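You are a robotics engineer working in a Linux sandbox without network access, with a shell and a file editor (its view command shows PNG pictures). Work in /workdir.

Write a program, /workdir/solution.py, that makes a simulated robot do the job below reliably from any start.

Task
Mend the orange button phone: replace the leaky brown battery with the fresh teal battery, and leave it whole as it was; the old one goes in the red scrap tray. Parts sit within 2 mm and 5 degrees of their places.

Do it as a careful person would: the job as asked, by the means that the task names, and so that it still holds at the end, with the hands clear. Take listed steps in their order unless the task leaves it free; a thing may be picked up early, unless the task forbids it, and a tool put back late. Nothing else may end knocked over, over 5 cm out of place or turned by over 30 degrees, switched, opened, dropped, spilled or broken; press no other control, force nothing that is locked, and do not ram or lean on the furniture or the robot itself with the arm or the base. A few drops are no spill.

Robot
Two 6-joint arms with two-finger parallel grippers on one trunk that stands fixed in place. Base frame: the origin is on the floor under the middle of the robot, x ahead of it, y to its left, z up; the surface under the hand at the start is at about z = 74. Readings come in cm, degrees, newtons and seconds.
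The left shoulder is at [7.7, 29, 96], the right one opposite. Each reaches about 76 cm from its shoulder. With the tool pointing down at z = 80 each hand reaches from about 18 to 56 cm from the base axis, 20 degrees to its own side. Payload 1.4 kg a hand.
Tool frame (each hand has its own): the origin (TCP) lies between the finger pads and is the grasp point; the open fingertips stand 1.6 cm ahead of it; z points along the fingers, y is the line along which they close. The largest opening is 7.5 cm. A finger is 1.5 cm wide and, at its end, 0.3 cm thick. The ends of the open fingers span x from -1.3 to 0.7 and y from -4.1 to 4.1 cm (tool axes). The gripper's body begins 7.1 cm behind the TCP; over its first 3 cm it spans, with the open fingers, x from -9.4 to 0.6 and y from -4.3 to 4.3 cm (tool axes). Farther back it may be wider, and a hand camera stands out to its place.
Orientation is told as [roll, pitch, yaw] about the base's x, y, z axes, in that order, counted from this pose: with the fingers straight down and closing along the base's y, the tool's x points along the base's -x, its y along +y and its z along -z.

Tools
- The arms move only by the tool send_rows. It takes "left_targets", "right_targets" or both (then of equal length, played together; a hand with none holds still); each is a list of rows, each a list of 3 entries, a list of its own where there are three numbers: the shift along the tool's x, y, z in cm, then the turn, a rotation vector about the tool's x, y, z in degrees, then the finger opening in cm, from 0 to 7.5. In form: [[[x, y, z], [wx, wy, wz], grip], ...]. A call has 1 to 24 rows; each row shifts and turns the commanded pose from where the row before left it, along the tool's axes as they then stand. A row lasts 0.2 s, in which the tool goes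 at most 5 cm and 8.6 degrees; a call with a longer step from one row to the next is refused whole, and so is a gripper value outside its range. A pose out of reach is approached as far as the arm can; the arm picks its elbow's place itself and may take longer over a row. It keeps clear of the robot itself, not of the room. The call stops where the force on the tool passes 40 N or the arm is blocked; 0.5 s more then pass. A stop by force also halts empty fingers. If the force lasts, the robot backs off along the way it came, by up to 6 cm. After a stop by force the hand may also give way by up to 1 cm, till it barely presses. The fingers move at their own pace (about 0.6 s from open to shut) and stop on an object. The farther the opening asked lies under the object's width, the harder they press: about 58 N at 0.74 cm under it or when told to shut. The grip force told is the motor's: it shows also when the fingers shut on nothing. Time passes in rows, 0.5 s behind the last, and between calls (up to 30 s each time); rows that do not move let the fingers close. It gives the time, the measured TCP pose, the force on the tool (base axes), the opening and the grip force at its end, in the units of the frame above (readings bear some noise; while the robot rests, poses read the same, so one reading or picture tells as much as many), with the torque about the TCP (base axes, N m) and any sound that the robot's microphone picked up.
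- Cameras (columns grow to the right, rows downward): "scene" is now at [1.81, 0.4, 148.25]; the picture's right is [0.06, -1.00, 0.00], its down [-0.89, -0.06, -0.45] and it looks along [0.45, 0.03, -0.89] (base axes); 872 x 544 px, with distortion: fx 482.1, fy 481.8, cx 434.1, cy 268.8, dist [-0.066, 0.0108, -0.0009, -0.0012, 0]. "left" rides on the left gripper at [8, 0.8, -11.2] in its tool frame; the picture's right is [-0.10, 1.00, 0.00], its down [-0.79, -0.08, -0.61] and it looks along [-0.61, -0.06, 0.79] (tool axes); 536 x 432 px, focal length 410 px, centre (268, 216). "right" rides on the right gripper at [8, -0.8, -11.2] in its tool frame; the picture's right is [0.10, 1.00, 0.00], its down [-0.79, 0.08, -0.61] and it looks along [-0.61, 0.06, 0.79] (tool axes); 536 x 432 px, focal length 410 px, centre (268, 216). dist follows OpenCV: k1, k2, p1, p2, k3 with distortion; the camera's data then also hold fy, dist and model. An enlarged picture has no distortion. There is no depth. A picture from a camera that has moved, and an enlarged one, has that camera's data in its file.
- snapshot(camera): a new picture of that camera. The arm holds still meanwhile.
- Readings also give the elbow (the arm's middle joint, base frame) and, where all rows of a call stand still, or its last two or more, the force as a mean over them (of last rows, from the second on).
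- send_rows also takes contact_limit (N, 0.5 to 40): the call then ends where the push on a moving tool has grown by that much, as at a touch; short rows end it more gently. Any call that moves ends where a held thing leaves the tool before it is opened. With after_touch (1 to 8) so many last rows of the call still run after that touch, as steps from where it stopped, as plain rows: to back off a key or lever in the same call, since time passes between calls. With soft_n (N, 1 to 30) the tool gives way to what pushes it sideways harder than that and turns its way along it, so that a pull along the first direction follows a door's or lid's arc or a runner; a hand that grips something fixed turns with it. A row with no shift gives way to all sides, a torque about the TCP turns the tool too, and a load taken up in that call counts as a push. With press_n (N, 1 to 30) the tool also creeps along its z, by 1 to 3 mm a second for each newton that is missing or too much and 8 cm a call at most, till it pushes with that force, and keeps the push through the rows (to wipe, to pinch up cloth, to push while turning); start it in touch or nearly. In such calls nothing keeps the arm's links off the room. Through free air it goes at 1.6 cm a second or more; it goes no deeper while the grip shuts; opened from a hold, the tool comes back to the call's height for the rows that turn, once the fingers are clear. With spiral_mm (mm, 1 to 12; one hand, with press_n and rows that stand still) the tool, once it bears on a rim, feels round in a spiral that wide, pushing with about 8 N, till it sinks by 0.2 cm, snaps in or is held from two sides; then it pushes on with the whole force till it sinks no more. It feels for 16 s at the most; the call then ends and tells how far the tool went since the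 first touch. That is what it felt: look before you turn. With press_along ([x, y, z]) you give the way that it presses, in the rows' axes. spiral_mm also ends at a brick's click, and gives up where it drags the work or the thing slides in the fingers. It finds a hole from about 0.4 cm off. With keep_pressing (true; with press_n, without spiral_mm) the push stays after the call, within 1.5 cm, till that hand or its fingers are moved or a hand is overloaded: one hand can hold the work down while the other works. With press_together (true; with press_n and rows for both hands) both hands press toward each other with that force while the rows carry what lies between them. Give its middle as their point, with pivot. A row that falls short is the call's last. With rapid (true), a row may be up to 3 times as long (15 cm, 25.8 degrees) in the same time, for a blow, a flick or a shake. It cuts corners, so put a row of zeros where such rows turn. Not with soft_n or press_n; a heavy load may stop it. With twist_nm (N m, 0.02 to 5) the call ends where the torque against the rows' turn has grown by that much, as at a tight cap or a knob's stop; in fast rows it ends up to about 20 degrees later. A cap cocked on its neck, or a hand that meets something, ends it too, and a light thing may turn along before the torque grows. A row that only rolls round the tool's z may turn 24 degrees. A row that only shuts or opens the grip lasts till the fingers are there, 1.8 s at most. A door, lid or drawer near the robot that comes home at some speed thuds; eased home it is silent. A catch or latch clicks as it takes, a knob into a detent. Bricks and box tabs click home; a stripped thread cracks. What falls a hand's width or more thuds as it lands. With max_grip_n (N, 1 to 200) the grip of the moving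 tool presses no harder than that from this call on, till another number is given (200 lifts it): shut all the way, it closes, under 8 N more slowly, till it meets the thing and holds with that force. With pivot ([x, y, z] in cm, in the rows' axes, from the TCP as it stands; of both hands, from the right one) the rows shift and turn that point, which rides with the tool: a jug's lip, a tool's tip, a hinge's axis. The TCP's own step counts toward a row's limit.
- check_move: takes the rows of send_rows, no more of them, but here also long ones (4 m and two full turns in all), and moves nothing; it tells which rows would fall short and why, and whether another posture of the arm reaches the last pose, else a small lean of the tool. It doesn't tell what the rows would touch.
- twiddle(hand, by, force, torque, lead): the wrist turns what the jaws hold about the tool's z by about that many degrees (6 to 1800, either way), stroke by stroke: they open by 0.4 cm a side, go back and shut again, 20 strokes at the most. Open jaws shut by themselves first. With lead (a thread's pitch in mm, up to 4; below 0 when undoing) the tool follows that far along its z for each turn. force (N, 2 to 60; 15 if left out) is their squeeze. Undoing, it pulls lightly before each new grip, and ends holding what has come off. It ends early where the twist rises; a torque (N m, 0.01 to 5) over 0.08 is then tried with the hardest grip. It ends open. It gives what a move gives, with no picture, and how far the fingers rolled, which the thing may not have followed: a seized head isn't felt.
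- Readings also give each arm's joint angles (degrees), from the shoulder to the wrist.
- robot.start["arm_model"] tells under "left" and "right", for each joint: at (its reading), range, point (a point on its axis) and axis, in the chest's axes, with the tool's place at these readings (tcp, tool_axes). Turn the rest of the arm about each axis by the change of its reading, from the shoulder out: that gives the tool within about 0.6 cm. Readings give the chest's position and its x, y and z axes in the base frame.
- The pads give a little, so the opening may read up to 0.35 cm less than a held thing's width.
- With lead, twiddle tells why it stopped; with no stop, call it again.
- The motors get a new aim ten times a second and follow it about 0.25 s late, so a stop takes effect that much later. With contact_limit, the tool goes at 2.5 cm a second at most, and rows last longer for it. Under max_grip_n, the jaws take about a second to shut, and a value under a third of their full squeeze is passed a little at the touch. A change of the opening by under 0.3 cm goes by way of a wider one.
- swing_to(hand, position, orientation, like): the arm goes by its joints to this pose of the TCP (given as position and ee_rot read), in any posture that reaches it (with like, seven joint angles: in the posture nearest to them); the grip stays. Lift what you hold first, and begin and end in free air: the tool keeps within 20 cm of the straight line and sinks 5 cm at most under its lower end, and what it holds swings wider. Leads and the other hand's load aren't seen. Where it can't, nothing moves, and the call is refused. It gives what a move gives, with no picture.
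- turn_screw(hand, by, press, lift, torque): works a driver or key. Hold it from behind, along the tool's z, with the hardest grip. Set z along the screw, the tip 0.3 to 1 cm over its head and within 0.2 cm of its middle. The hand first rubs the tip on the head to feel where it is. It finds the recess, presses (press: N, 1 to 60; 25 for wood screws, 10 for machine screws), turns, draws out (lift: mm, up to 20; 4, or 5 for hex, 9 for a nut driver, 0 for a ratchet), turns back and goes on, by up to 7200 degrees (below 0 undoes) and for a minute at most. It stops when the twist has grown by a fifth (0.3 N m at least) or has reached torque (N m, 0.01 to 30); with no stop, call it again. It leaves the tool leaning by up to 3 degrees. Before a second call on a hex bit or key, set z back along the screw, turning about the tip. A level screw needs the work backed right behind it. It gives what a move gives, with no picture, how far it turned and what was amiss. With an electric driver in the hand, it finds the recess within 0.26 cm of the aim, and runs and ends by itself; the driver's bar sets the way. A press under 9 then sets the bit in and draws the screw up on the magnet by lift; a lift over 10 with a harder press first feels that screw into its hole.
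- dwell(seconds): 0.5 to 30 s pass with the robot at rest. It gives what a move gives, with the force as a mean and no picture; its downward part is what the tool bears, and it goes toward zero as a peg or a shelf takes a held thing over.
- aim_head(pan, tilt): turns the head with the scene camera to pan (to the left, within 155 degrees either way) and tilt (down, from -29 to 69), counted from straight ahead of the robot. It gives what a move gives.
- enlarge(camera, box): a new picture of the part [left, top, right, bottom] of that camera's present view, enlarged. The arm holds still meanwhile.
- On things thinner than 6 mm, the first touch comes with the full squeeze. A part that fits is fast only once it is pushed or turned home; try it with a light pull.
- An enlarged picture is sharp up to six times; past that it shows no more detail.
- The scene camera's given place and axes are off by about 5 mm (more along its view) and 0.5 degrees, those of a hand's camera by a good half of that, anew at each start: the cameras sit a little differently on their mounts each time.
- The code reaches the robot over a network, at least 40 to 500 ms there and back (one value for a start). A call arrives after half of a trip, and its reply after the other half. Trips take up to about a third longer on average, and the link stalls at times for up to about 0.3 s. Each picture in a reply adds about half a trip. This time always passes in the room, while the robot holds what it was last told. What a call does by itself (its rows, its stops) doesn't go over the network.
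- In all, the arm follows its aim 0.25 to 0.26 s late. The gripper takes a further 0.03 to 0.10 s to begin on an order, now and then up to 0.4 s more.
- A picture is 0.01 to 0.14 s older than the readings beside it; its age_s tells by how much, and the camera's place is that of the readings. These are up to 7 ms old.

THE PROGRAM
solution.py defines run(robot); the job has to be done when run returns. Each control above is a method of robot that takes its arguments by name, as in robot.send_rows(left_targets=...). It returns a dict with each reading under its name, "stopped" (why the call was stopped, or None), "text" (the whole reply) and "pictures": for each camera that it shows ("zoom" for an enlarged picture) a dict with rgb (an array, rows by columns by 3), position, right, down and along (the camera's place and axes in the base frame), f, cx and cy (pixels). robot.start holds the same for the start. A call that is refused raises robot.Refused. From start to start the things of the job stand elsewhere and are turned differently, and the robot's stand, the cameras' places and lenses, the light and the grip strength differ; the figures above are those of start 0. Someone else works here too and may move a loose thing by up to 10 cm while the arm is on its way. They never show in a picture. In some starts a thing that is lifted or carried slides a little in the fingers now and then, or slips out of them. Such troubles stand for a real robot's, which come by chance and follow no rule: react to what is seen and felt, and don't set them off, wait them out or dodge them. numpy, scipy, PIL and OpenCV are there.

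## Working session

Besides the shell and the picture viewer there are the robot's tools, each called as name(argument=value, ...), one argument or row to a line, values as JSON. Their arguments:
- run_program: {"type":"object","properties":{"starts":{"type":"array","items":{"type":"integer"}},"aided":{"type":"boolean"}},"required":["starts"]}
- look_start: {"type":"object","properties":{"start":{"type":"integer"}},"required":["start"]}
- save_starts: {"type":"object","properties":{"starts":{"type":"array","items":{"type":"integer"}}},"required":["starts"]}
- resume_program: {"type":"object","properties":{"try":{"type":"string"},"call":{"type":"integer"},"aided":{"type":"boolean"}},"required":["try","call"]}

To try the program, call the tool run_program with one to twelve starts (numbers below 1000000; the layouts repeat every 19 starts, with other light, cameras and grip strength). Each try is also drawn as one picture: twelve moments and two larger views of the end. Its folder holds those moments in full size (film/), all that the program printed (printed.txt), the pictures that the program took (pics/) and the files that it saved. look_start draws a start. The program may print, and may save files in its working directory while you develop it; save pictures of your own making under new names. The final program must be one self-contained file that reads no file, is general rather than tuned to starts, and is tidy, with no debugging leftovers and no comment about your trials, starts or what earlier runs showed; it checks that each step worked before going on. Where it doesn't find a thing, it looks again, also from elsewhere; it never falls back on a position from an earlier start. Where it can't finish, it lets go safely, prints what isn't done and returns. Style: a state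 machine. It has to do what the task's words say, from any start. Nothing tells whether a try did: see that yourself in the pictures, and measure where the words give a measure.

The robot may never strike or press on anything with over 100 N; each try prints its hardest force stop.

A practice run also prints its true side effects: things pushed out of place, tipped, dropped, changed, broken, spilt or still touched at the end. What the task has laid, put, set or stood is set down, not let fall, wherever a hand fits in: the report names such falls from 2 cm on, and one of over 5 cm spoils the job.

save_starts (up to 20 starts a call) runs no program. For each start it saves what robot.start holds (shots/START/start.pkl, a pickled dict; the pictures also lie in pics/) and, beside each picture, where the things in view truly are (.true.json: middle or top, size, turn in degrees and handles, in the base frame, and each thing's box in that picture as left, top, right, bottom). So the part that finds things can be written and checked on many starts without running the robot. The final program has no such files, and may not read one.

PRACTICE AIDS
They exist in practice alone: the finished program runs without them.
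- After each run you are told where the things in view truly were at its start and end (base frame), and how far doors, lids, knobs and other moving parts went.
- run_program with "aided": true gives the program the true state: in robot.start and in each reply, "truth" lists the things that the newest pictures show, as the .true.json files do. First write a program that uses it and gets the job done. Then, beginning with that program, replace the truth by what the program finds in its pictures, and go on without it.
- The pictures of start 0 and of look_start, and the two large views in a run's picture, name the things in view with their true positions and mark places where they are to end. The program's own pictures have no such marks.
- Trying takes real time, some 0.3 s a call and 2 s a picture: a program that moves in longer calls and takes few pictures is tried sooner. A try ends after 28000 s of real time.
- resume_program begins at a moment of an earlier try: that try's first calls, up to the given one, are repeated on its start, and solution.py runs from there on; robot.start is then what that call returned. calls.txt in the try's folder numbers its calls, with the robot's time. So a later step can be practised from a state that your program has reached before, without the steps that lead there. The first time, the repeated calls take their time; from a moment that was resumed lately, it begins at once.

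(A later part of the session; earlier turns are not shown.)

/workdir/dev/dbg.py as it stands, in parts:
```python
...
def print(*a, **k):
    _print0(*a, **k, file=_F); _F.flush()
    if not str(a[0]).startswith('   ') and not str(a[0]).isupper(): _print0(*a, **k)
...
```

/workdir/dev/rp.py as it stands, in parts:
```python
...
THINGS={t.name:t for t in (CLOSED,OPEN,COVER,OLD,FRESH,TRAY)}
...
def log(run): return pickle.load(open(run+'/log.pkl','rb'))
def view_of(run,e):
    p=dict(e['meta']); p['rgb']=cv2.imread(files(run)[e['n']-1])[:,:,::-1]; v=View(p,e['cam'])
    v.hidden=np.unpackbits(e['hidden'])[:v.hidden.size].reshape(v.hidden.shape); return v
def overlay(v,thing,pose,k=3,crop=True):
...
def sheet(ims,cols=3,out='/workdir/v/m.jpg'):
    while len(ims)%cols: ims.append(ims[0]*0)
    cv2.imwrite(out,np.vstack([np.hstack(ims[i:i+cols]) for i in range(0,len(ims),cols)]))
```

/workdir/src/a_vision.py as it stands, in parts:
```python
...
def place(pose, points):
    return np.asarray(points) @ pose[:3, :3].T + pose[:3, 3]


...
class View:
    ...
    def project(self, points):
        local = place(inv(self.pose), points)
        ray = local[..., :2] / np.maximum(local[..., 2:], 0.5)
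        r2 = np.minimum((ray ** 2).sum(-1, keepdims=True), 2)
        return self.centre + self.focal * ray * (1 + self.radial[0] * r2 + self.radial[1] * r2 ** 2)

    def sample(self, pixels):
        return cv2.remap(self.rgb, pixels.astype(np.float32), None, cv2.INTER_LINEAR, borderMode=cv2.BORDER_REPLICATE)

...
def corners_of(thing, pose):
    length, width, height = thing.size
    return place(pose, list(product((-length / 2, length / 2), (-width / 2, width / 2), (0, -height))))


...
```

```bash
cd /workdir; grep -n -E "^[A-Z_]+$|trouble|FALL|TRUE|heard" runs/055_start186/log.txt | cut -c1-200 | head -70
```

```text
1:        TRUE orange button phone [40.7, -4.9, 75.3] -14.0 0 [74.6, 76.1]
2:        TRUE fresh teal battery [39.6, -15.9, 75.6] -13.0 0 [75.3, 75.8]
3:        TRUE orange battery cover [39.0, -4.5, 75.7] -14.0 0 [75.3, 76.1]
4:        TRUE red scrap tray [28.8, 18.3, 75.5] 23.0 0 [74.0, 77.0]
5:        TRUE blue repair pad [38.1, -9.1, 74.6] -13.0 0 [74.0, 75.3]
6:PREPARE
11:SURVEY
16:LIFT_COVER
57:        TRUE orange button phone [40.7, -4.8, 75.3] -15.0 0 [74.6, 76.1]
58:        TRUE orange battery cover [39.0, -4.4, 75.7] -15.0 0 [75.3, 76.1]
62:        TRUE orange button phone [40.7, -4.8, 75.4] -15.0 0 [74.6, 76.1]
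68:        TRUE orange button phone [40.7, -4.7, 75.3] -15.0 0 [74.6, 76.1]
69:        TRUE orange battery cover [39.0, -4.2, 75.7] -15.0 0 [75.3, 76.1]
70:      L t57 move<pull_cover<lift_cover n4 by [-0.71 -0.08 -0.94  0.15 -0.26 -0.09] -> [39.65, -3.54, 77.23] [-0.3, -31.2, -14.2] F [2.0, -2.5, -1.5] w 4.7  ['heard: pop']
71:        TRUE orange button phone [40.8, -4.7, 75.3] -14.0 0 [74.6, 76.1]
72:        TRUE fresh teal battery [39.6, -15.8, 75.6] -13.0 0 [75.3, 75.8]
73:        TRUE orange battery cover [39.1, -4.4, 76.6] -15.0 0 [76.2, 77.0]
75:        TRUE orange button phone [40.8, -4.6, 75.3] -14.0 0 [74.6, 76.1]
76:        TRUE orange battery cover [38.8, -4.4, 77.9] -15.0 0 [77.5, 78.3]
78:        TRUE orange battery cover [39.5, -1.2, 78.1] -15.0 0 [77.6, 78.5]
85:        TRUE orange button phone [40.7, -4.8, 75.3] -16.0 0 [74.6, 76.1]
87:        TRUE orange button phone [40.7, -4.9, 75.3] -16.0 0 [74.6, 76.1]
88:        TRUE orange battery cover [39.5, -1.2, 78.0] -15.0 0 [77.6, 78.5]
91:PUT_ASIDE
93:        TRUE orange battery cover [39.5, -1.2, 77.9] -15.0 0 [77.5, 78.3]
94:        TRUE leaky brown battery [39.3, -4.4, 75.6] -16.0 0 [75.3, 75.8]
97:        TRUE orange battery cover [38.9, -4.4, 78.0] -15.0 0 [77.6, 78.4]
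102:        TRUE orange battery cover [38.8, -4.4, 76.6] -16.0 0 [76.2, 77.0]
104:        TRUE orange battery cover [38.6, -4.4, 76.5] -16.0 0 [76.1, 76.9]
105:  FALL cover 0.05
107:        TRUE orange button phone [40.6, -4.9, 75.3] -16.0 0 [74.6, 76.1]
108:        TRUE orange battery cover [38.6, -4.4, 77.8] -16.0 1 [77.3, 78.2]
113:        TRUE orange battery cover [38.7, -4.5, 77.5] -16.0 1 [77.1, 78.0]
115:        TRUE orange battery cover [38.6, -4.4, 77.0] -16.0 1 [76.5, 77.4]
117:        TRUE orange battery cover [38.6, -4.4, 76.5] -16.0 1 [76.0, 76.9]
119:        TRUE orange battery cover [38.6, -4.5, 76.0] -16.0 1 [75.6, 76.5]
121:        TRUE orange button phone [40.7, -4.9, 75.3] -17.0 0 [74.6, 76.1]
122:        TRUE orange battery cover [38.7, -4.5, 75.8] -16.0 1 [75.4, 76.2]
123:        TRUE leaky brown battery [39.3, -4.5, 75.6] -17.0 0 [75.3, 75.8]
125:        TRUE orange button phone [40.8, -5.1, 75.3] -17.0 0 [74.6, 76.1]
126:        TRUE orange battery cover [38.9, -4.7, 75.8] -16.0 1 [75.4, 76.2]
127:        TRUE leaky brown battery [39.4, -4.6, 75.6] -17.0 0 [75.3, 75.8]
129:        TRUE orange button phone [41.1, -5.3, 75.3] -17.0 0 [74.6, 76.1]
130:        TRUE orange battery cover [39.2, -4.9, 75.8] -16.0 0 [75.4, 76.2]
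131:        TRUE leaky brown battery [39.7, -4.8, 75.6] -17.0 0 [75.3, 75.8]
133:        TRUE orange battery cover [38.9, -4.6, 75.8] -16.0 2 [75.3, 76.3]
135:        TRUE orange battery cover [38.9, -4.6, 75.7] -17.0 0 [75.3, 76.0]
137:SURVEY
144:FIND_PART
226:  trouble: the old battery is nowhere to be seen
227:RECOVER
228:SURVEY
235:FIND_PART
318:  trouble: the old battery is nowhere to be seen
319:RECOVER
320:SURVEY
327:FIND_PART
409:  trouble: the old battery is nowhere to be seen
410:RECOVER
411:SURVEY
418:FIND_PART
500:  trouble: the old battery is nowhere to be seen
501:RECOVER
502:SURVEY
509:FIND_PART
590:  trouble: the old battery is nowhere to be seen
591:RECOVER
592:SURVEY
599:FIND_PART
684:  trouble: the old battery is nowhere to be seen
```

```bash
cd /workdir; grep -n -E "^[A-Z_]+$|trouble|FALL" runs/055_start194/log.txt | cut -c1-200 | head -70; echo; grep -n -E "^[A-Z_]+$|trouble|FALL" runs/055_start204/log.txt | cut -c1-200 | head -60
```

```text
6:PREPARE
11:SURVEY
16:LIFT_COVER
78:PUT_ASIDE
91:  trouble: the left hand does not see the open phone
92:RECOVER
113:SURVEY
162:FIND_PART
172:DRAW_CLEAR
197:SURVEY
210:FIND_PART
216:TAKE_PART
248:PUT_ASIDE
283:SURVEY
295:FIND_PART
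298:TAKE_PART
318:SCRAP_OLD
356:SURVEY
366:FIND_PART
369:TAKE_PART
388:SEAT_FRESH
431:SURVEY
442:FIND_PART
448:TAKE_PART
474:SEAT_COVER
488:  trouble: the left hand does not see the open phone
489:RECOVER
490:PUT_ASIDE
524:SURVEY
535:FIND_PART
541:TAKE_PART
551:  trouble: the fresh battery does not lie in its bay
552:RECOVER
553:SURVEY
563:FIND_PART
566:TAKE_PART
583:PUT_ASIDE
618:SURVEY
628:FIND_PART
631:TAKE_PART
645:  trouble: the left hand does not see the fresh battery
646:RECOVER
647:SURVEY
657:FIND_PART
660:TAKE_PART
673:  trouble: the left hand does not see the fresh battery
674:RECOVER
675:SURVEY
685:FIND_PART
690:TAKE_PART
708:  trouble: the left hand does not see the fresh battery
709:RECOVER
710:SURVEY
720:FIND_PART
723:TAKE_PART
737:  trouble: the left hand does not see the fresh battery
738:RECOVER
739:SURVEY
749:FIND_PART
752:TAKE_PART
770:  trouble: the left hand does not see the fresh battery
771:RECOVER
772:SURVEY
782:FIND_PART
785:TAKE_PART
798:  trouble: the left hand does not see the fresh battery
799:RECOVER
800:SURVEY
810:FIND_PART
813:TAKE_PART

6:PREPARE
11:SURVEY
16:LIFT_COVER
73:PUT_ASIDE
88:  FALL cover 0.05
91:  trouble: the cover left the fingers
92:RECOVER
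94:SURVEY
115:FIND_PART
125:TAKE_PART
152:PUT_ASIDE
185:SURVEY
196:FIND_PART
199:TAKE_PART
223:SCRAP_OLD
260:SURVEY
270:FIND_PART
273:TAKE_PART
300:SEAT_FRESH
346:SURVEY
357:FIND_PART
363:TAKE_PART
397:SEAT_COVER
412:  FALL cover 0.25
415:  trouble: the cover left the fingers
416:RECOVER
418:SURVEY
442:FIND_PART
455:TAKE_PART
481:PUT_ASIDE
518:SURVEY
529:FIND_PART
535:TAKE_PART
550:  trouble: no hand can take the cover to its place
551:RECOVER
552:SURVEY
562:FIND_PART
568:TAKE_PART
569:  trouble: no hand can take the cover to its place
570:RECOVER
571:SURVEY
580:FIND_PART
586:TAKE_PART
587:  trouble: no hand can take the cover to its place
588:RECOVER
589:SURVEY
598:FIND_PART
604:TAKE_PART
605:  trouble: no hand can take the cover to its place
606:RECOVER
607:SURVEY
616:FIND_PART
622:TAKE_PART
623:  trouble: no hand can take the cover to its place
624:RECOVER
625:SURVEY
634:FIND_PART
640:TAKE_PART
641:  trouble: no hand can take the cover to its place
642:RECOVER
```

```bash
cd /workdir; sed -n 100,150p runs/055_start186/log.txt | cut -c1-230
```

```text
    #20 follow open phone q1.00 [ 40.83  -3.9   75.23  -0.04   3.76 -16.03] track<carry<put_aside
      L t78 move<nudge<carry n5 by [0.94 0.21 1.17 1.02 0.13 0.98] -> [39.44, -3.48, 77.22] [-0.7, -31.2, -15.1] F [0.0, 0.3, 0.4] w 4.7  
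        TRUE orange battery cover [38.8, -4.4, 76.6] -16.0 0 [76.2, 77.0]
      L t79 move<nudge<carry n3 by [-0.18 -0.27 -0.42  0.59 -0.51  0.41] -> [39.26, -3.57, 77.1] [-0.9, -31.2, -15.6] F [0.0, -0.5, 0.4] w 4.7  
        TRUE orange battery cover [38.6, -4.4, 76.5] -16.0 0 [76.1, 76.9]
  FALL cover 0.05
      L t82 move<go<rise n3 by [-1.14 -0.07 -1.75  0.02 -0.03 -0.01] -> [39.21, -3.58, 79.08] [-0.8, -31.3, -16.0] F [1.5, -1.7, 0.4] w 4.67  
        TRUE orange button phone [40.6, -4.9, 75.3] -16.0 0 [74.6, 76.1]
        TRUE orange battery cover [38.6, -4.4, 77.8] -16.0 1 [77.3, 78.2]
      L t83 carry<put_aside<step n2 by [0. 0. 0. 0. 0. 0.] -> [39.22, -3.56, 79.06] [-0.7, -31.3, -16.0] F [0.8, -0.2, -0.3] w 4.67  
    #21 follow cover q0.24 [ 39.    -3.58  78.13   0.21   3.73 -16.68] look<put_aside<step
    #21 share table 1.00
      L t85 move<lower<set_down n3 by [ 0.72  0.14  0.79 -0.28  0.53  0.17] -> [39.23, -3.63, 78.79] [-0.9, -31.5, -15.8] F [-0.1, 0.4, 0.7] w 4.67  
        TRUE orange battery cover [38.7, -4.5, 77.5] -16.0 1 [77.1, 78.0]
      L t86 move<lower<set_down n2 by [ 0.26  0.01  0.43 -0.    0.   -0.  ] -> [39.18, -3.61, 78.19] [-0.9, -31.4, -15.8] F [0.6, 0.7, 0.2] w 4.67  
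        TRUE orange battery cover [38.6, -4.4, 77.0] -16.0 1 [76.5, 77.4]
      L t87 move<lower<set_down n2 by [0.26 0.01 0.43 0.   0.   0.  ] -> [39.19, -3.61, 77.74] [-0.9, -31.4, -15.9] F [0.6, 0.6, 0.2] w 4.67  
        TRUE orange battery cover [38.6, -4.4, 76.5] -16.0 1 [76.0, 76.9]
      L t88 move<lower<set_down n2 by [ 0.26  0.01  0.43  0.    0.   -0.  ] -> [39.28, -3.51, 77.25] [-0.9, -31.5, -15.7] F [1.2, -1.1, 0.2] w 4.67  
        TRUE orange battery cover [38.6, -4.5, 76.0] -16.0 1 [75.6, 76.5]
      L t89 move<lower<set_down n2 by [0.26 0.01 0.43 0.   0.   0.  ] -> [39.28, -3.64, 77.1] [-1.0, -31.6, -15.7] F [0.1, 0.2, 1.6] w 4.67  
        TRUE orange button phone [40.7, -4.9, 75.3] -17.0 0 [74.6, 76.1]
        TRUE orange battery cover [38.7, -4.5, 75.8] -16.0 1 [75.4, 76.2]
        TRUE leaky brown battery [39.3, -4.5, 75.6] -17.0 0 [75.3, 75.8]
      L t90 move<lower<set_down n2 by [ 0.26  0.01  0.43 -0.   -0.   -0.  ] -> [39.41, -3.84, 77.02] [-1.1, -32.1, -15.9] F [-2.0, 3.3, 5.7] w 4.67  
        TRUE orange button phone [40.8, -5.1, 75.3] -17.0 0 [74.6, 76.1]
        TRUE orange battery cover [38.9, -4.7, 75.8] -16.0 1 [75.4, 76.2]
        TRUE leaky brown battery [39.4, -4.6, 75.6] -17.0 0 [75.3, 75.8]
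      L t91 move<lower<set_down n2 by [ 0.27  0.01  0.42 -0.   -0.    0.  ] -> [39.74, -4.0, 76.99] [-1.4, -33.0, -15.6] F [-1.6, 1.0, 4.3] w 4.67  
        TRUE orange button phone [41.1, -5.3, 75.3] -17.0 0 [74.6, 76.1]
        TRUE orange battery cover [39.2, -4.9, 75.8] -16.0 0 [75.4, 76.2]
        TRUE leaky brown battery [39.7, -4.8, 75.6] -17.0 0 [75.3, 75.8]
      L t92 move<lower<set_down n4 by [-0.99 -0.18 -1.08  0.28 -0.53 -0.17] -> [39.53, -3.75, 77.08] [-0.6, -31.9, -16.0] F [-0.2, 1.4, -1.0] w 4.67  
        TRUE orange battery cover [38.9, -4.6, 75.8] -16.0 2 [75.3, 76.3]
      L t94 jaws<release<set_down n4 by [0. 0. 0. 0. 0. 0.] -> [39.45, -3.78, 77.0] [-1.0, -31.8, -15.8] F [1.2, 0.4, 0.1] w 5.77  
        TRUE orange battery cover [38.9, -4.6, 75.7] -17.0 0 [75.3, 76.0]
      L t96 move<go<rise n5 by [-2.63 -0.07 -4.25  0.    0.    0.  ] -> [39.36, -3.47, 81.42] [-0.7, -31.3, -15.9] F [1.2, -2.2, -0.7] w 5.77  
SURVEY
      L t99 move<go<park n13 by [  8.76  36.68 -21.03 -10.64  30.22 -35.6 ] -> [24.13, 34.09, 97.0] [-0.2, 0.0, 20.4] F [-0.8, -1.5, -2.0] w 5.77  
    #22 spot scrap tray [(0.85, array([29.5, 18.5, 25. ]))]
    #22 leaflet [ 56.82 -22.8   74.    -0.39  30.     1.47]
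    #22 holds_old False
    #23 spot closed phone [(0.87, array([ 41. ,  -5.5, -15. ])), (0.74, array([ 62.5 , -34.25, -15.  ])), (0.65, array([ 62.75, -12.5 , -30.  ])), (0.49, array([ 67.25, -35.75, -15.  ]))]
    #24 recognise closed phone q0.97 [ 41.43  -5.59  76.04  -0.43  -2.35 -17.26] find<locate<find_phone
FIND_PART
    #25 spot old battery [(0.69, array([43.25, 34.25, 15.  ])), (0.63, array([22.25, 24.5 ,  0.  ])), (0.61, array([ 21.  ,  10.25, -90.  ])), (0.56, array([34., 35., 45.]))]
    #26 recognise old battery q0.49 [ 41.02  -4.75  76.16  -2.16   2.1  162.52] find<locate<find_part
    #26 spot old battery []
    #27 recognise old battery q0.00 [200.   0.   0.   0.   0.   0.] find<locate<find_part
    #27 spot old battery []
    #28 recognise old battery q0.00 [200.   0.   0.   0.   0.   0.] find<locate<find_part
```

```bash
cd /workdir; sed -n 535,660p runs/055_start194/log.txt | cut -c1-210 | grep -v "^      [LR] "
```

```text
FIND_PART
    #105 share orange 0.00
    #108 spot cover [(0.98, array([ 47.5 ,   4.25, -50.  ])), (0.7, array([ 65.25, -24.  ,  -5.  ])), (0.66, array([ 66.75,  -2.  , -30.  ]))]
    #109 share dark 0.00
    #109 share dark 0.00
    #109 recognise cover q0.99 [ 48.2    4.24  74.26   0.16   0.33 -49.87] find<locate<find_part
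TAKE_PART
    #110 follow open phone q0.87 [ 40.18  -5.64  76.39  -0.19   0.46 -52.02] seek<hover<take_part
    #110 spot open phone [(0.27, array([ 39.25,  -4.47, -55.  ]))]
    #110 recognise open phone q0.92 [ 39.95  -5.35  76.45  -0.56  -1.37 -51.79] search<best_of<seek
    #110 no colour open phone
   ERR [-0.32 -1.92  0.29  0.02  0.48 -2.78] has_moved<still<take_part
    #111 follow open phone q0.86 [ 40.17  -5.62  76.39  -0.18   0.48 -52.02] track<check_battery<take_part
    #111 follow fresh battery q0.99 [ 39.06  -4.21  76.17  -0.62  -0.74 -51.7 ] check_battery<take_part<step
   ERR [-0.36 -0.01  0.    0.13 -1.25  0.32] check_battery<take_part<step
  trouble: the fresh battery does not lie in its bay
RECOVER
SURVEY
    #112 spot scrap tray [(0.63, array([ 46.5 ,  22.25, -35.  ]))]
    #112 leaflet [ 60.99 -12.9   74.     0.52  30.    -1.95]
    #113 spot closed phone [(0.67, array([ 46.5,   4.5, -50. ])), (0.65, array([ 66., -24., -10.])), (0.58, array([ 67.25,  -2.75, -35.  ]))]
    #114 recognise closed phone q0.51 [ 46.38   5.64  75.27   0.33   2.78 129.52] find<locate<find_phone
    #114 spot closed phone [(0.67, array([ 46.75,   4.25, -50.  ]))]
    #114 recognise closed phone q0.51 [ 46.38   5.64  75.27   0.33   2.78 129.52] search<best_of<find
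    #113 spot open phone [(0.79, array([ 40.25,  -3.75, -45.  ]))]
    #115 recognise open phone q0.97 [ 40.77  -3.74  75.59   0.22   0.03 -49.23] find<locate<find_phone
FIND_PART
    #116 spot fresh battery [(0.87, array([ 39.75,  -2.5 , -45.  ]))]
    #117 recognise fresh battery q1.00 [ 40.    -2.66  75.02  -0.14   0.12 -49.22] find<locate<find_part
TAKE_PART
    #118 follow fresh battery q0.99 [ 38.64  -3.04  75.84   1.38   0.2  -44.23] seek<hover<take_part
   ERR [-1.22 -0.39  0.54  1.31 -0.39  4.99] has_moved<take_part<step
    #119 follow fresh battery q1.00 [ 38.64  -2.94  75.94   1.51   0.33 -44.33] track<align<straddle
   ERR [ 0.01  0.09  0.1   0.16  0.08 -0.1 ] has_moved<still<align
   ERR [-0.08 -0.06  0.06 -0.33  0.04 -0.28] align<straddle<take_part
    #120 follow fresh battery q0.97 [ 38.62  -2.96  75.93   1.5    0.42 -44.34] track<align<straddle
   ERR [-0.02 -0.01 -0.01  0.03  0.08 -0.01] has_moved<still<align
   ERR [-0.05  0.11  0.02  0.1  -0.13 -0.07] align<straddle<take_part
        TRUE orange button phone [40.0, -4.5, 75.3] -49.0 0 [74.6, 76.1]
        TRUE fresh teal battery [39.1, -3.4, 75.6] -48.0 0 [75.3, 75.9]
    #121 follow fresh battery q0.98 [ 38.79  -2.98  75.95   1.46   0.41 -43.87] look<clasp<take_part
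PUT_ASIDE
        TRUE orange button phone [40.0, -4.6, 75.3] -49.0 0 [74.6, 76.1]
        TRUE fresh teal battery [39.1, -3.5, 77.2] -48.0 0 [76.9, 77.5]
    #122 follow fresh battery q0.96 [ 38.78  -3.05  77.63   1.31   0.38 -43.4 ] look<carry<carry
        TRUE fresh teal battery [37.5, 8.3, 77.6] -54.0 2 [77.2, 77.9]
    #123 follow fresh battery q1.00 [ 36.96   8.88  78.1   -0.1   -0.1  -49.18] look<carry<carry
    #124 follow fresh battery q1.00 [ 36.96   8.87  78.09  -0.13  -0.17 -49.21] look<put_aside<step
    #124 share table 1.00
        TRUE fresh teal battery [37.6, 8.4, 77.1] -54.0 2 [76.8, 77.5]
        TRUE fresh teal battery [37.6, 8.4, 76.7] -54.0 2 [76.3, 77.0]
        TRUE fresh teal battery [37.5, 8.3, 76.1] -54.0 2 [75.7, 76.4]
        TRUE fresh teal battery [37.5, 8.3, 75.5] -54.0 2 [75.1, 75.9]
        TRUE fresh teal battery [37.5, 8.4, 75.1] -54.0 2 [74.7, 75.5]
        TRUE fresh teal battery [37.6, 8.4, 74.6] -54.0 2 [74.3, 75.0]
        TRUE fresh teal battery [37.6, 8.4, 74.4] -54.0 2 [74.0, 74.7]
        TRUE fresh teal battery [37.7, 8.5, 74.3] -54.0 1 [74.0, 74.6]
        TRUE fresh teal battery [37.7, 8.6, 74.3] -54.0 0 [74.0, 74.6]
        TRUE fresh teal battery [37.7, 8.6, 74.3] -54.0 0 [74.0, 74.5]
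        TRUE fresh teal battery [37.7, 8.6, 74.3] -54.0 0 [74.0, 74.6]
SURVEY
    #125 spot scrap tray [(0.63, array([ 46.5 ,  22.25, -35.  ]))]
    #125 leaflet [ 60.99 -12.9   74.     0.52  30.    -1.95]
    #126 spot closed phone [(0.67, array([ 46.5,   4.5, -50. ])), (0.65, array([ 65.75, -24.  , -10.  ])), (0.57, array([ 67.25,  -2.75, -35.  ]))]
    #127 recognise closed phone q0.51 [ 46.37   5.64  75.29   0.38   2.81 129.52] find<locate<find_phone
    #127 spot closed phone [(0.67, array([ 46.75,   4.25, -50.  ]))]
    #127 recognise closed phone q0.51 [ 46.37   5.64  75.29   0.39   2.81 129.52] search<best_of<find
    #126 spot open phone [(0.77, array([ 40.25,  -3.75, -45.  ])), (0.48, array([43.  ,  2.75, 40.  ]))]
    #128 recognise open phone q0.97 [ 40.82  -3.72  75.61   0.23   0.05 -49.05] find<locate<find_phone
FIND_PART
    #129 spot fresh battery [(0.87, array([ 37.75,   9.5 , -55.  ]))]
    #130 recognise fresh battery q0.98 [ 38.38   9.49  74.52  -0.34   1.45 -53.77] find<locate<find_part
TAKE_PART
    #131 follow open phone q0.63 [ 39.99  -5.46  76.45  -0.58   2.62 -52.61] seek<hover<take_part
    #131 spot open phone [(0.46, array([ 39.56,  -5.44, -55.  ])), (0.4, array([ 49.31,  -1.94, 125.  ])), (0.38, array([44.06, -0.94, 40.  ])), (0.34, array([  45.81,   -7.44, -165.  ]))]
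    #131 recognise open phone q0.93 [ 39.83  -5.36  76.33  -1.09  -0.42 -51.98] search<best_of<seek
   ERR [-0.73 -1.67  0.23 -1.13  0.07 -2.93] has_moved<still<take_part
    #132 follow fresh battery q0.67 [ 37.97   7.9   74.56  -1.    -1.87 -56.29] seek<hover<take_part
    #132 spot fresh battery [(0.76, array([ 37.75,   8.39, -55.  ])), (0.27, array([ 37.5 ,  -0.36, -70.  ])), (0.27, array([ 48.  ,   5.64, -45.  ]))]
    #132 recognise fresh battery q0.71 [ 38.     7.85  74.47  -1.34  -2.36 -56.31] search<best_of<seek
    #132 recognise fresh battery q0.11 [ 37.77  -0.55  75.25   0.07  -0.06 -70.04] search<best_of<seek
    #132 no colour fresh battery
    #132 recognise fresh battery q0.02 [ 47.99   5.63  75.3    0.    -0.   -45.  ] search<best_of<seek
    #132 no colour fresh battery
  trouble: the left hand does not see the fresh battery
RECOVER
SURVEY
    #133 spot scrap tray [(0.63, array([ 46.5 ,  22.25, -35.  ]))]
    #133 leaflet [ 60.99 -12.9   74.     0.52  30.    -1.95]
    #134 spot closed phone [(0.67, array([ 46.5,   4.5, -50. ])), (0.65, array([ 66., -24., -10.])), (0.57, array([ 67.25,  -2.75, -35.  ]))]
    #135 recognise closed phone q0.51 [ 46.37   5.64  75.29   0.34   2.81 129.51] find<locate<find_phone
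    #135 spot closed phone [(0.67, array([ 46.75,   4.25, -50.  ]))]
    #135 recognise closed phone q0.51 [ 46.37   5.64  75.28   0.34   2.81 129.51] search<best_of<find
    #134 spot open phone [(0.78, array([ 40.25,  -3.75, -45.  ])), (0.48, array([43.  ,  2.75, 40.  ]))]
    #136 recognise open phone q0.97 [ 40.82  -3.72  75.61   0.24   0.04 -49.05] find<locate<find_phone
FIND_PART
    #137 spot fresh battery [(0.86, array([ 37.75,   9.5 , -55.  ]))]
    #138 recognise fresh battery q0.94 [ 38.46   9.51  74.36  -0.26   1.28 -53.77] find<locate<find_part
TAKE_PART
```

```bash
cd /workdir; sed -n 442,570p runs/055_start204/log.txt | cut -c1-210 | grep -v "^      [LR] "
```

```text
FIND_PART
    #93 share orange 0.62
    #100 spot cover [(0.79, array([ 31., -15.,   5.])), (0.68, array([ 56.75, -36.5 , -15.  ])), (0.68, array([ 62.25, -38.5 , -15.  ])), (0.68, array([ 57.25, -14.75, -30.  ]))]
    #101 share dark 0.00
    #101 share dark 0.62
    #101 recognise cover q0.00 [200.   0.   0.   0.   0.   0.] find<locate<find_part
    #101 spot cover [(0.73, array([ 34.72, -14.73,   5.  ])), (0.44, array([ 29.72, -15.23,   5.  ]))]
    #101 share dark 0.00
    #101 share dark 0.73
    #101 recognise cover q0.00 [200.   0.   0.   0.   0.   0.] search<best_of<find
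    #102 share dark 0.00
    #102 share dark 0.00
    #102 recognise cover q1.00 [ 31.19 -15.23  75.93   3.2    0.72   5.55] find<locate<find_part
TAKE_PART
    #103 follow cover q0.94 [ 31.41 -14.66  76.28   2.26  -3.11   0.76] seek<hover<take_part
   ERR [ 0.3   0.53  0.18  2.41 -3.   -4.81] has_moved<take_part<step
    #104 follow cover q0.80 [ 31.46 -14.73  76.18   2.62  -2.69   0.97] track<align<straddle
   ERR [ 0.05 -0.07 -0.1   0.35  0.42  0.23] has_moved<still<align
   ERR [ 0.19  0.41  0.14 -0.21 -0.69 -0.08] align<straddle<take_part
    #105 follow cover q0.84 [ 31.55 -14.88  76.17   2.81  -2.26   0.96] track<align<straddle
   ERR [ 0.09 -0.16 -0.01  0.19  0.43  0.  ] has_moved<still<align
   ERR [-0.09  0.2   0.06 -0.4  -0.62 -0.07] align<straddle<take_part
    #106 follow cover q0.91 [ 31.57 -14.85  76.19   3.01  -1.85   0.94] track<align<straddle
   ERR [ 0.02  0.04  0.02  0.2   0.41 -0.01] has_moved<still<align
   ERR [-0.12 -0.07 -0.07 -0.31 -0.23 -0.18] align<straddle<take_part
    #107 follow cover q0.82 [ 31.59 -14.92  76.18   3.24  -1.43   0.91] track<align<straddle
   ERR [ 0.03 -0.07 -0.02  0.22  0.42 -0.01] has_moved<still<align
   ERR [-0.18 -0.04  0.02 -0.43 -0.03  0.13] align<straddle<take_part
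        TRUE fresh teal battery [32.3, -15.1, 75.6] 5.0 0 [75.3, 75.9]
        TRUE orange battery cover [31.8, -15.3, 75.8] 5.0 4 [75.2, 76.3]
        TRUE fresh teal battery [32.3, -15.1, 75.6] 5.0 0 [75.3, 75.8]
    #108 follow cover q0.82 [ 31.59 -14.82  76.29   3.33  -1.04   0.84] look<clasp<take_part
PUT_ASIDE
        TRUE fresh teal battery [32.3, -15.0, 75.6] 5.0 0 [75.3, 75.8]
        TRUE orange battery cover [31.8, -15.2, 77.9] 6.0 4 [77.4, 78.5]
    #109 follow cover q0.88 [ 31.59 -14.88  78.43   3.88   0.11   0.76] look<carry<carry
        TRUE orange battery cover [39.8, -3.2, 78.3] 94.0 4 [77.6, 79.0]
    #110 follow cover q0.88 [39.07 -2.97 78.49  0.29  0.71 89.79] look<carry<carry
    #111 follow cover q0.89 [39.07 -2.97 78.48  0.57  1.19 89.78] look<put_aside<step
    #111 share table 1.00
        TRUE orange battery cover [39.8, -3.2, 78.0] 94.0 4 [77.3, 78.6]
        TRUE orange battery cover [39.8, -3.2, 77.5] 94.0 4 [76.8, 78.1]
        TRUE orange battery cover [39.8, -3.1, 76.9] 94.0 4 [76.2, 77.6]
        TRUE orange battery cover [39.8, -3.1, 76.4] 94.0 4 [75.7, 77.1]
        TRUE orange battery cover [39.8, -3.1, 76.0] 94.0 4 [75.3, 76.6]
        TRUE orange battery cover [39.9, -3.1, 75.4] 94.0 4 [74.7, 76.1]
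        TRUE orange battery cover [39.8, -3.1, 74.9] 94.0 4 [74.2, 75.6]
        TRUE orange battery cover [39.9, -3.1, 74.7] 94.0 4 [74.0, 75.3]
        TRUE orange battery cover [39.9, -3.1, 74.6] 94.0 3 [74.0, 75.2]
        TRUE orange battery cover [39.9, -3.1, 74.4] 94.0 1 [74.0, 74.8]
        TRUE orange battery cover [39.9, -3.1, 74.4] 95.0 1 [74.0, 74.8]
        TRUE orange battery cover [39.9, -3.1, 74.4] 95.0 0 [74.0, 74.7]
SURVEY
    #112 spot scrap tray [(0.81, array([35.5, 10.5,  5. ]))]
    #112 leaflet [ 52.88 -25.4   74.    -0.39  30.     1.47]
    #113 spot closed phone [(0.74, array([ 58.25, -37.25, -15.  ])), (0.68, array([ 58.75, -15.75, -30.  ])), (0.66, array([ 38.25,  -1.75, -85.  ])), (0.55, array([ 62.75, -39.  , -20.  ]))]
    #114 recognise closed phone q0.58 [39.1  -1.17 74.77  1.29  1.29 94.49] find<locate<find_phone
    #114 spot closed phone [(0.66, array([ 38.25,  -1.5 , -85.  ])), (0.31, array([ 38.75,  -6.5 , -85.  ]))]
    #114 recognise closed phone q0.58 [39.1  -1.17 74.77  1.29  1.29 94.49] search<best_of<find
    #113 spot open phone [(0.8, array([ 33.  , -14.75,   5.  ]))]
    #115 recognise open phone q0.94 [ 33.4  -14.91  75.53   0.55  -0.24   5.15] find<locate<find_phone
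FIND_PART
    #113 share orange 0.00
    #116 spot cover [(0.98, array([ 39.,  -3., -85.])), (0.68, array([ 57.5, -37. , -15. ])), (0.68, array([ 63.25, -39.25, -15.  ])), (0.65, array([ 57.75, -14.75, -35.  ]))]
    #117 share dark 0.00
    #117 share dark 0.00
    #117 recognise cover q0.99 [39.56 -3.03 74.13  0.4  -0.12 94.62] find<locate<find_part
TAKE_PART
    #118 follow open phone q0.98 [ 33.54 -14.32  76.05   2.76   1.07   0.83] seek<hover<take_part
   ERR [ 0.39  0.48 -0.05  2.71  1.19 -4.32] has_moved<still<take_part
    #119 follow open phone q0.98 [ 33.47 -14.38  76.07   2.83   1.06   0.81] track<check_battery<take_part
    #119 follow fresh battery q1.00 [ 32.02 -14.33  75.8    2.78   0.92   0.56] check_battery<take_part<step
   ERR [-0.01  0.05 -0.07 -0.05 -0.15 -0.25] check_battery<take_part<step
        TRUE orange battery cover [48.4, -2.7, 74.4] 95.0 0 [74.0, 74.7]
    #120 follow cover q0.00 [200.   0.   0.   0.   0.   0.] seek<hover<take_part
    #120 spot cover [(0.73, array([ 47.12,  -3.24, -90.  ])), (0.26, array([ 46.37,   1.51, -75.  ]))]
    #120 share dark 0.00
    #120 share dark 0.00
    #120 recognise cover q0.94 [47.55 -2.68 74.19  1.45 -0.87 90.1 ] search<best_of<seek
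   ERR [ 8.43  0.32 -0.81  1.46  0.43 -4.51] has_moved<take_part<step
  trouble: no hand can take the cover to its place
RECOVER
SURVEY
    #121 spot scrap tray [(0.82, array([35.5, 10.5,  5. ]))]
    #121 leaflet [ 52.88 -25.4   74.    -0.39  30.     1.47]
    #122 spot closed phone [(0.73, array([ 58.25, -37.25, -15.  ])), (0.68, array([ 58.75, -15.75, -30.  ])), (0.66, array([ 46.5,  -1. , -85. ])), (0.55, array([ 62.75, -39.  , -20.  ]))]
    #123 recognise closed phone q0.58 [47.5  -0.7  74.83  1.13  1.05 95.01] find<locate<find_phone
    #123 spot closed phone [(0.66, array([ 46.5 ,  -1.25, -85.  ])), (0.3, array([ 47.  ,  -6.25, -85.  ]))]
    #123 recognise closed phone q0.58 [47.5  -0.7  74.83  1.13  1.05 95.01] search<best_of<find
    #122 spot open phone [(0.8, array([ 33.  , -14.75,   5.  ]))]
    #124 recognise open phone q0.95 [ 33.4  -14.92  75.53   0.53  -0.24   5.14] find<locate<find_phone
FIND_PART
    #122 share orange 0.00
    #125 spot cover [(0.96, array([ 47.25,  -2.5 , -85.  ])), (0.69, array([ 57.5, -37. , -15. ])), (0.68, array([ 63.25, -39.25, -15.  ])), (0.66, array([ 58., -15., -30.]))]
    #126 share dark 0.00
    #126 share dark 0.00
    #126 recognise cover q0.99 [48.1  -2.57 74.09  0.32 -0.23 95.12] find<locate<find_part
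TAKE_PART
  trouble: no hand can take the cover to its place
RECOVER
```

```bash
cd /workdir; sed -n 125,186p runs/055_start204/log.txt | cut -c1-210 | grep  "^      [LR] \|TRUE.*cover" | sed -n '1,16p'; echo ...; sed -n 455,500p runs/055_start204/log.txt | cut -c1-210 | grep  "^      [LR] " | head -20; cat dev/rp.py; cat dev/t43.py
```

```text
      R t124 move<go<hover n11 by [ -5.71  19.1   15.16   0.44   1.02 -25.33] -> [32.44, -15.91, 82.01] [0.0, 0.8, 5.2] F [-2.5, -0.9, 0.1] w 7.31  
      R t126 move<nudge<align n7 by [-0.58  1.36  3.04  4.96  2.46  4.51] -> [33.02, -14.46, 78.92] [-4.6, 2.8, 0.9] F [-0.8, -0.9, 0.0] w 5.85  
      R t128 move<nudge<align n4 by [ 0.42 -0.6   0.16  0.9   1.01  0.75] -> [32.81, -14.81, 78.95] [-5.6, 3.4, 0.2] F [-0.3, -0.2, 0.6] w 5.85  
      R t130 move<nudge<align n4 by [ 0.18 -0.06  1.22 -0.43  0.04 -0.22] -> [32.39, -15.08, 77.84] [-5.7, 3.9, 0.1] F [-0.3, -0.1, 0.4] w 5.85  
      R t131 move<nudge<align n3 by [-0.32 -0.06 -0.22 -0.08 -1.23  0.48] -> [32.44, -15.17, 77.65] [-5.8, 3.3, 0.0] F [1.2, 1.3, -1.2] w 5.85  
      R t132 move<nudge<align n3 by [-0.2   0.01 -0.19 -0.08 -0.09 -0.26] -> [32.58, -15.2, 77.74] [-5.7, 3.3, -0.1] F [0.0, 0.2, -0.8] w 5.85  
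      R t133 relax<straddle<take_part n1 by [0.16 0.05 0.19 0.02 0.33 0.  ] -> [32.51, -15.13, 77.71] [-5.7, 3.4, 0.0] F [-2.1, -1.6, 0.0] w 5.85  
      R t136 jaws<clasp<take_part n6 by [0. 0. 0. 0. 0. 0.] -> [32.62, -15.13, 77.68] [-5.6, 3.1, 0.0] F [-0.2, 0.1, -0.2] w 4.73  
      R t137 move<go<carry n4 by [-0.01 -0.15 -2.15 -0.14 -0.27  0.02] -> [32.78, -15.05, 79.72] [-5.4, 2.8, 0.2] F [2.4, 1.2, -1.4] w 4.73  
        TRUE orange battery cover [33.0, -15.6, 78.2] 5.0 9 [77.4, 79.1]
      R t140 move<go<carry n10 by [-6.65 11.8   0.01 -5.65 -2.65 -4.79] -> [39.04, -3.25, 79.3] [0.2, -0.1, 5.0] F [-3.1, -2.4, 0.2] w 4.73  
        TRUE orange battery cover [39.3, -3.7, 77.7] 9.0 4 [77.1, 78.3]
      R t141 move<lower<set_down n2 by [ 0.05 -0.03  0.6   0.02  0.03  0.  ] -> [39.09, -3.17, 78.84] [0.2, -0.1, 5.1] F [-1.9, -2.0, 1.3] w 4.73  
        TRUE orange battery cover [39.3, -3.7, 77.3] 9.0 4 [76.7, 77.9]
      R t142 move<lower<set_down n2 by [ 0.  -0.   0.5 -0.  -0.   0. ] -> [39.12, -3.17, 78.42] [0.2, -0.2, 5.0] F [0.3, -0.3, 0.2] w 4.73  
        TRUE orange battery cover [39.3, -3.7, 76.8] 9.0 4 [76.2, 77.4]
...
      R t354 move<go<hover n11 by [ -4.2   19.52  14.99   0.44   0.88 -25.39] -> [30.98, -15.49, 82.28] [0.1, 0.6, 5.6] F [-1.6, -1.2, 0.3] w 7.3  
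      R t356 move<nudge<align n8 by [-0.37  0.72  3.76 -2.29 -3.71  4.84] -> [31.63, -14.42, 78.6] [2.4, -3.4, 0.8] F [-0.7, -0.5, 1.0] w 5.82  
      R t358 move<nudge<align n3 by [ 0.15 -0.57  0.08 -0.04  0.86 -0.08] -> [31.46, -14.8, 78.48] [2.4, -2.9, 0.8] F [-0.4, 0.8, 0.4] w 5.82  
      R t359 move<nudge<align n3 by [-0.22 -0.06 -0.02 -0.5   0.4  -0.04] -> [31.48, -15.03, 78.36] [2.7, -2.1, 0.7] F [-1.2, -0.1, -0.2] w 5.82  
      R t361 move<nudge<align n4 by [ 0.01 -0.    1.09 -0.29  0.2  -0.12] -> [31.49, -15.03, 77.34] [2.8, -1.5, 1.0] F [-0.9, 0.2, -0.3] w 5.82  
      R t362 relax<straddle<take_part n1 by [-0.12  0.09 -0.16 -0.01 -0.33  0.01] -> [31.62, -14.94, 77.37] [3.0, -1.9, 1.0] F [1.4, -0.2, -0.4] w 5.82  
      R t364 jaws<clasp<take_part n6 by [0. 0. 0. 0. 0. 0.] -> [31.61, -14.88, 77.39] [3.0, -1.8, 1.1] F [0.1, 0.5, 0.2] w 4.75  
      R t366 move<go<carry n5 by [-0.21  0.19 -2.46 -0.13 -0.28 -0.01] -> [31.61, -14.94, 79.58] [3.2, -1.9, 0.9] F [1.7, 1.5, -1.5] w 4.75  
      R t370 move<go<carry n13 by [-12.     3.53   1.01  -0.03   2.57 -89.5 ] -> [39.06, -2.98, 79.67] [-0.5, -2.0, 90.0] F [-1.8, -2.2, 1.5] w 4.75  
      R t371 move<lower<set_down n2 by [ 0.06  0.05  0.59 -0.03  0.03  0.  ] -> [39.05, -2.94, 79.33] [-0.5, -1.9, 90.1] F [-0.6, 0.0, 0.7] w 4.75  
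      R t372 move<lower<set_down n2 by [ 0.02  0.    0.5   0.   -0.    0.  ] -> [39.04, -2.92, 78.81] [-0.5, -1.9, 90.1] F [-0.3, -1.2, 0.2] w 4.75  
      R t373 move<lower<set_down n2 by [ 0.02  0.    0.5   0.   -0.    0.  ] -> [39.07, -2.9, 78.31] [-0.4, -1.8, 90.2] F [-0.5, -0.1, -0.1] w 4.75  
      R t374 move<lower<set_down n2 by [ 0.02  0.    0.5   0.   -0.    0.  ] -> [39.11, -2.84, 77.78] [-0.6, -2.0, 90.2] F [1.0, 0.4, -0.2] w 4.75  
      R t375 move<lower<set_down n2 by [ 0.02  0.01  0.5   0.   -0.   -0.  ] -> [39.1, -2.9, 77.35] [-0.5, -1.9, 90.2] F [0.0, -0.2, 1.6] w 4.75  
"""replay helpers"""
import json,sys,glob,pickle,os
exec(open('/workdir/src/a_vision.py').read()+open('/workdir/src/b_robot.py').read()+open('/workdir/src/c_task.py').read())
np.set_printoptions(precision=2,suppress=True,linewidth=200)
THINGS={t.name:t for t in (CLOSED,OPEN,COVER,OLD,FRESH,TRAY)}
def files(run): return sorted((f for f in glob.glob(run+'/pics/*.png') if not os.path.basename(f).startswith('000')),key=lambda f:int(os.path.basename(f).split('_')[0]))
def log(run): return pickle.load(open(run+'/log.pkl','rb'))
def view_of(run,e):
    p=dict(e['meta']); p['rgb']=cv2.imread(files(run)[e['n']-1])[:,:,::-1]; v=View(p,e['cam'])
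    v.hidden=np.unpackbits(e['hidden'])[:v.hidden.size].reshape(v.hidden.shape); return v
def overlay(v,thing,pose,k=3,crop=True):
    im=cv2.resize(np.ascontiguousarray((v.rgb*np.where(v.hidden,.6,1)[...,None])[:,:,::-1].astype('u1')),None,fx=k,fy=k,interpolation=cv2.INTER_CUBIC)
    edges=thing.models[0](place(inv(pose),v.pose[:3,3])); found,normals,seen,met=trace(v,edges,pose,2)
    px=v.project(place(pose,edges[:,:3])); ok=met&(abs(((px-found)*normals).sum(1))<1)
    for p,s,o in zip(px,seen,ok): cv2.circle(im,tuple(int(x) for x in (p+.5)*k),1,(0,255,0) if o else (0,0,255) if s else (128,128,128),-1)
    if crop:
        c=(px.min(0)+px.max(0))/2*k; r=max((px.max(0)-px.min(0)).max()/2*k+25,60)
        im=cv2.getRectSubPix(im,(int(2*r),int(2*r)),tuple(map(float,c))); im=cv2.resize(im,(500,500))
    return im
def sheet(ims,cols=3,out='/workdir/v/m.jpg'):
    while len(ims)%cols: ims.append(ims[0]*0)
    cv2.imwrite(out,np.vstack([np.hstack(ims[i:i+cols]) for i in range(0,len(ims),cols)]))
exec(open('/workdir/dev/rp.py').read())
ims=[]
for a in sys.argv[1:]:
    r,n=a.split(':'); run='/workdir/runs/'+r
    e=[e for e in log(run) if e['n']==int(n)][-1]; v=view_of(run,e); th=THINGS[e['thing']]
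    px=v.project(corners_of(th,e['pose'])); c=(px.min(0)+px.max(0))/2; r=max((px.max(0)-px.min(0)).max()/2+10,30)
    ims.append(cv2.resize(cv2.getRectSubPix(np.ascontiguousarray(v.rgb[:,:,::-1]).astype('u1'),(int(2*r),int(2*r)),tuple(map(float,c))),(500,500),interpolation=cv2.INTER_CUBIC))
    ims.append(overlay(v,th,e['pose']))
sheet(ims,4 if len(ims)>2 else 2)
```

```bash
cd /workdir; python3 dev/t43.py 055_start194:110 055_start194:132 055_start204:112 055_start194:131 2>&1 | tail
```

```text
Traceback (most recent call last):
  File "/workdir/dev/t43.py", line 5, in <module>
    e=[e for e in log(run) if e['n']==int(n)][-1]; v=view_of(run,e); th=THINGS[e['thing']]
      ~~~~~~~~~~~~~~~~~~~~~~~~~~~~~~~~~~~~~~~^^^^
IndexError: list index out of range
```

```bash
cd /workdir; python3 dev/t43.py 055_start194:110 055_start194:132 055_start194:111 055_start194:131 2>&1 | tail -3
```

```text
(no output)
```

View /workdir/v/m.jpg

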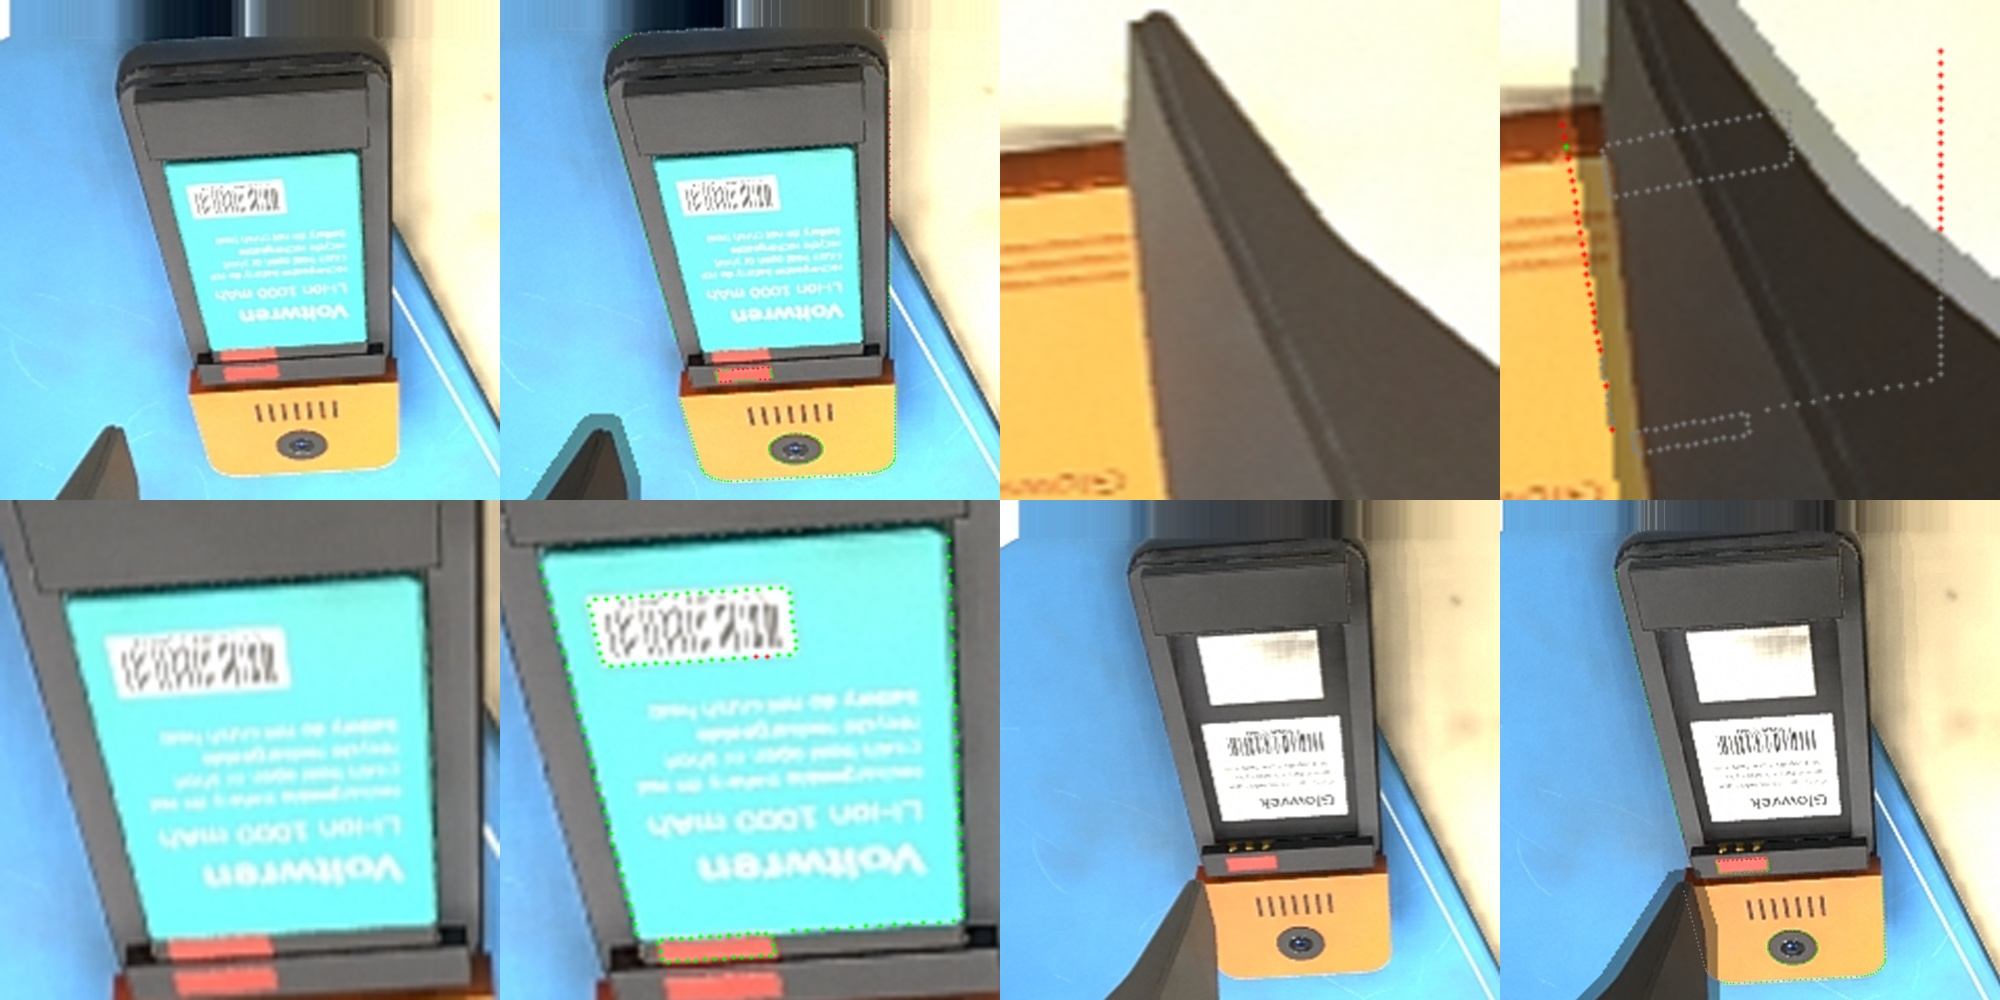

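```bash
cd /workdir; cat > dev/t80.py <<'EOF'
exec(open('/workdir/dev/rp.py').read())
ims=[]
for a in sys.argv[1:]:
    r,n,k=a.split(':'); run='/workdir/runs/'+r
    e=[e for e in log(run) if e['n']==int(n)][int(k)]; v=view_of(run,e); th=THINGS[e['thing']]
    px=v.project(corners_of(th,e['pose'])); c=(px.min(0)+px.max(0))/2; r=max((px.max(0)-px.min(0)).max()/2+10,30)
    ims.append(cv2.resize(cv2.getRectSubPix(np.ascontiguousarray(v.rgb[:,:,::-1]).astype('u1'),(int(2*r),int(2*r)),tuple(map(float,c))),(500,500),interpolation=cv2.INTER_CUBIC))
    ims.append(overlay(v,th,e['pose']))
    print(a,e['kind'],e['thing'],e['q'], v.sample(v.project(place(e['pose'],[[[0,0,0],[0,th.size[1]/2+.8,0],[0,-th.size[1]/2-.8,0]]]))))
sheet(ims,4 if len(ims)>2 else 2)
EOF
python3 dev/t80.py 055_start194:132:0 055_start194:130:0 055_start194:110:0 055_start194:110:1
```

```text
055_start194:132:0 follow fresh battery 0.6688311688311688 [[[182.34 253.52 252.62]
  [254.67 254.5  217.17]
  [254.76 251.59 205.67]]]
055_start194:130:0 recognise fresh battery 0.9754098360655737 [[[ 98.15 164.98 164.67]
  [169.29 152.69 126.69]
  [155.04 142.13 118.07]]]
055_start194:110:0 follow open phone 0.8731343283582089 [[[126.1  254.23 254.36]
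  [123.62 210.91 251.16]
  [134.89 208.64 251.95]]]
055_start194:110:1 recognise open phone 0.9240506329113924 [[[125.36 254.48 253.11]
  [105.86 175.13 221.55]
  [139.1  213.19 254.19]]]
```

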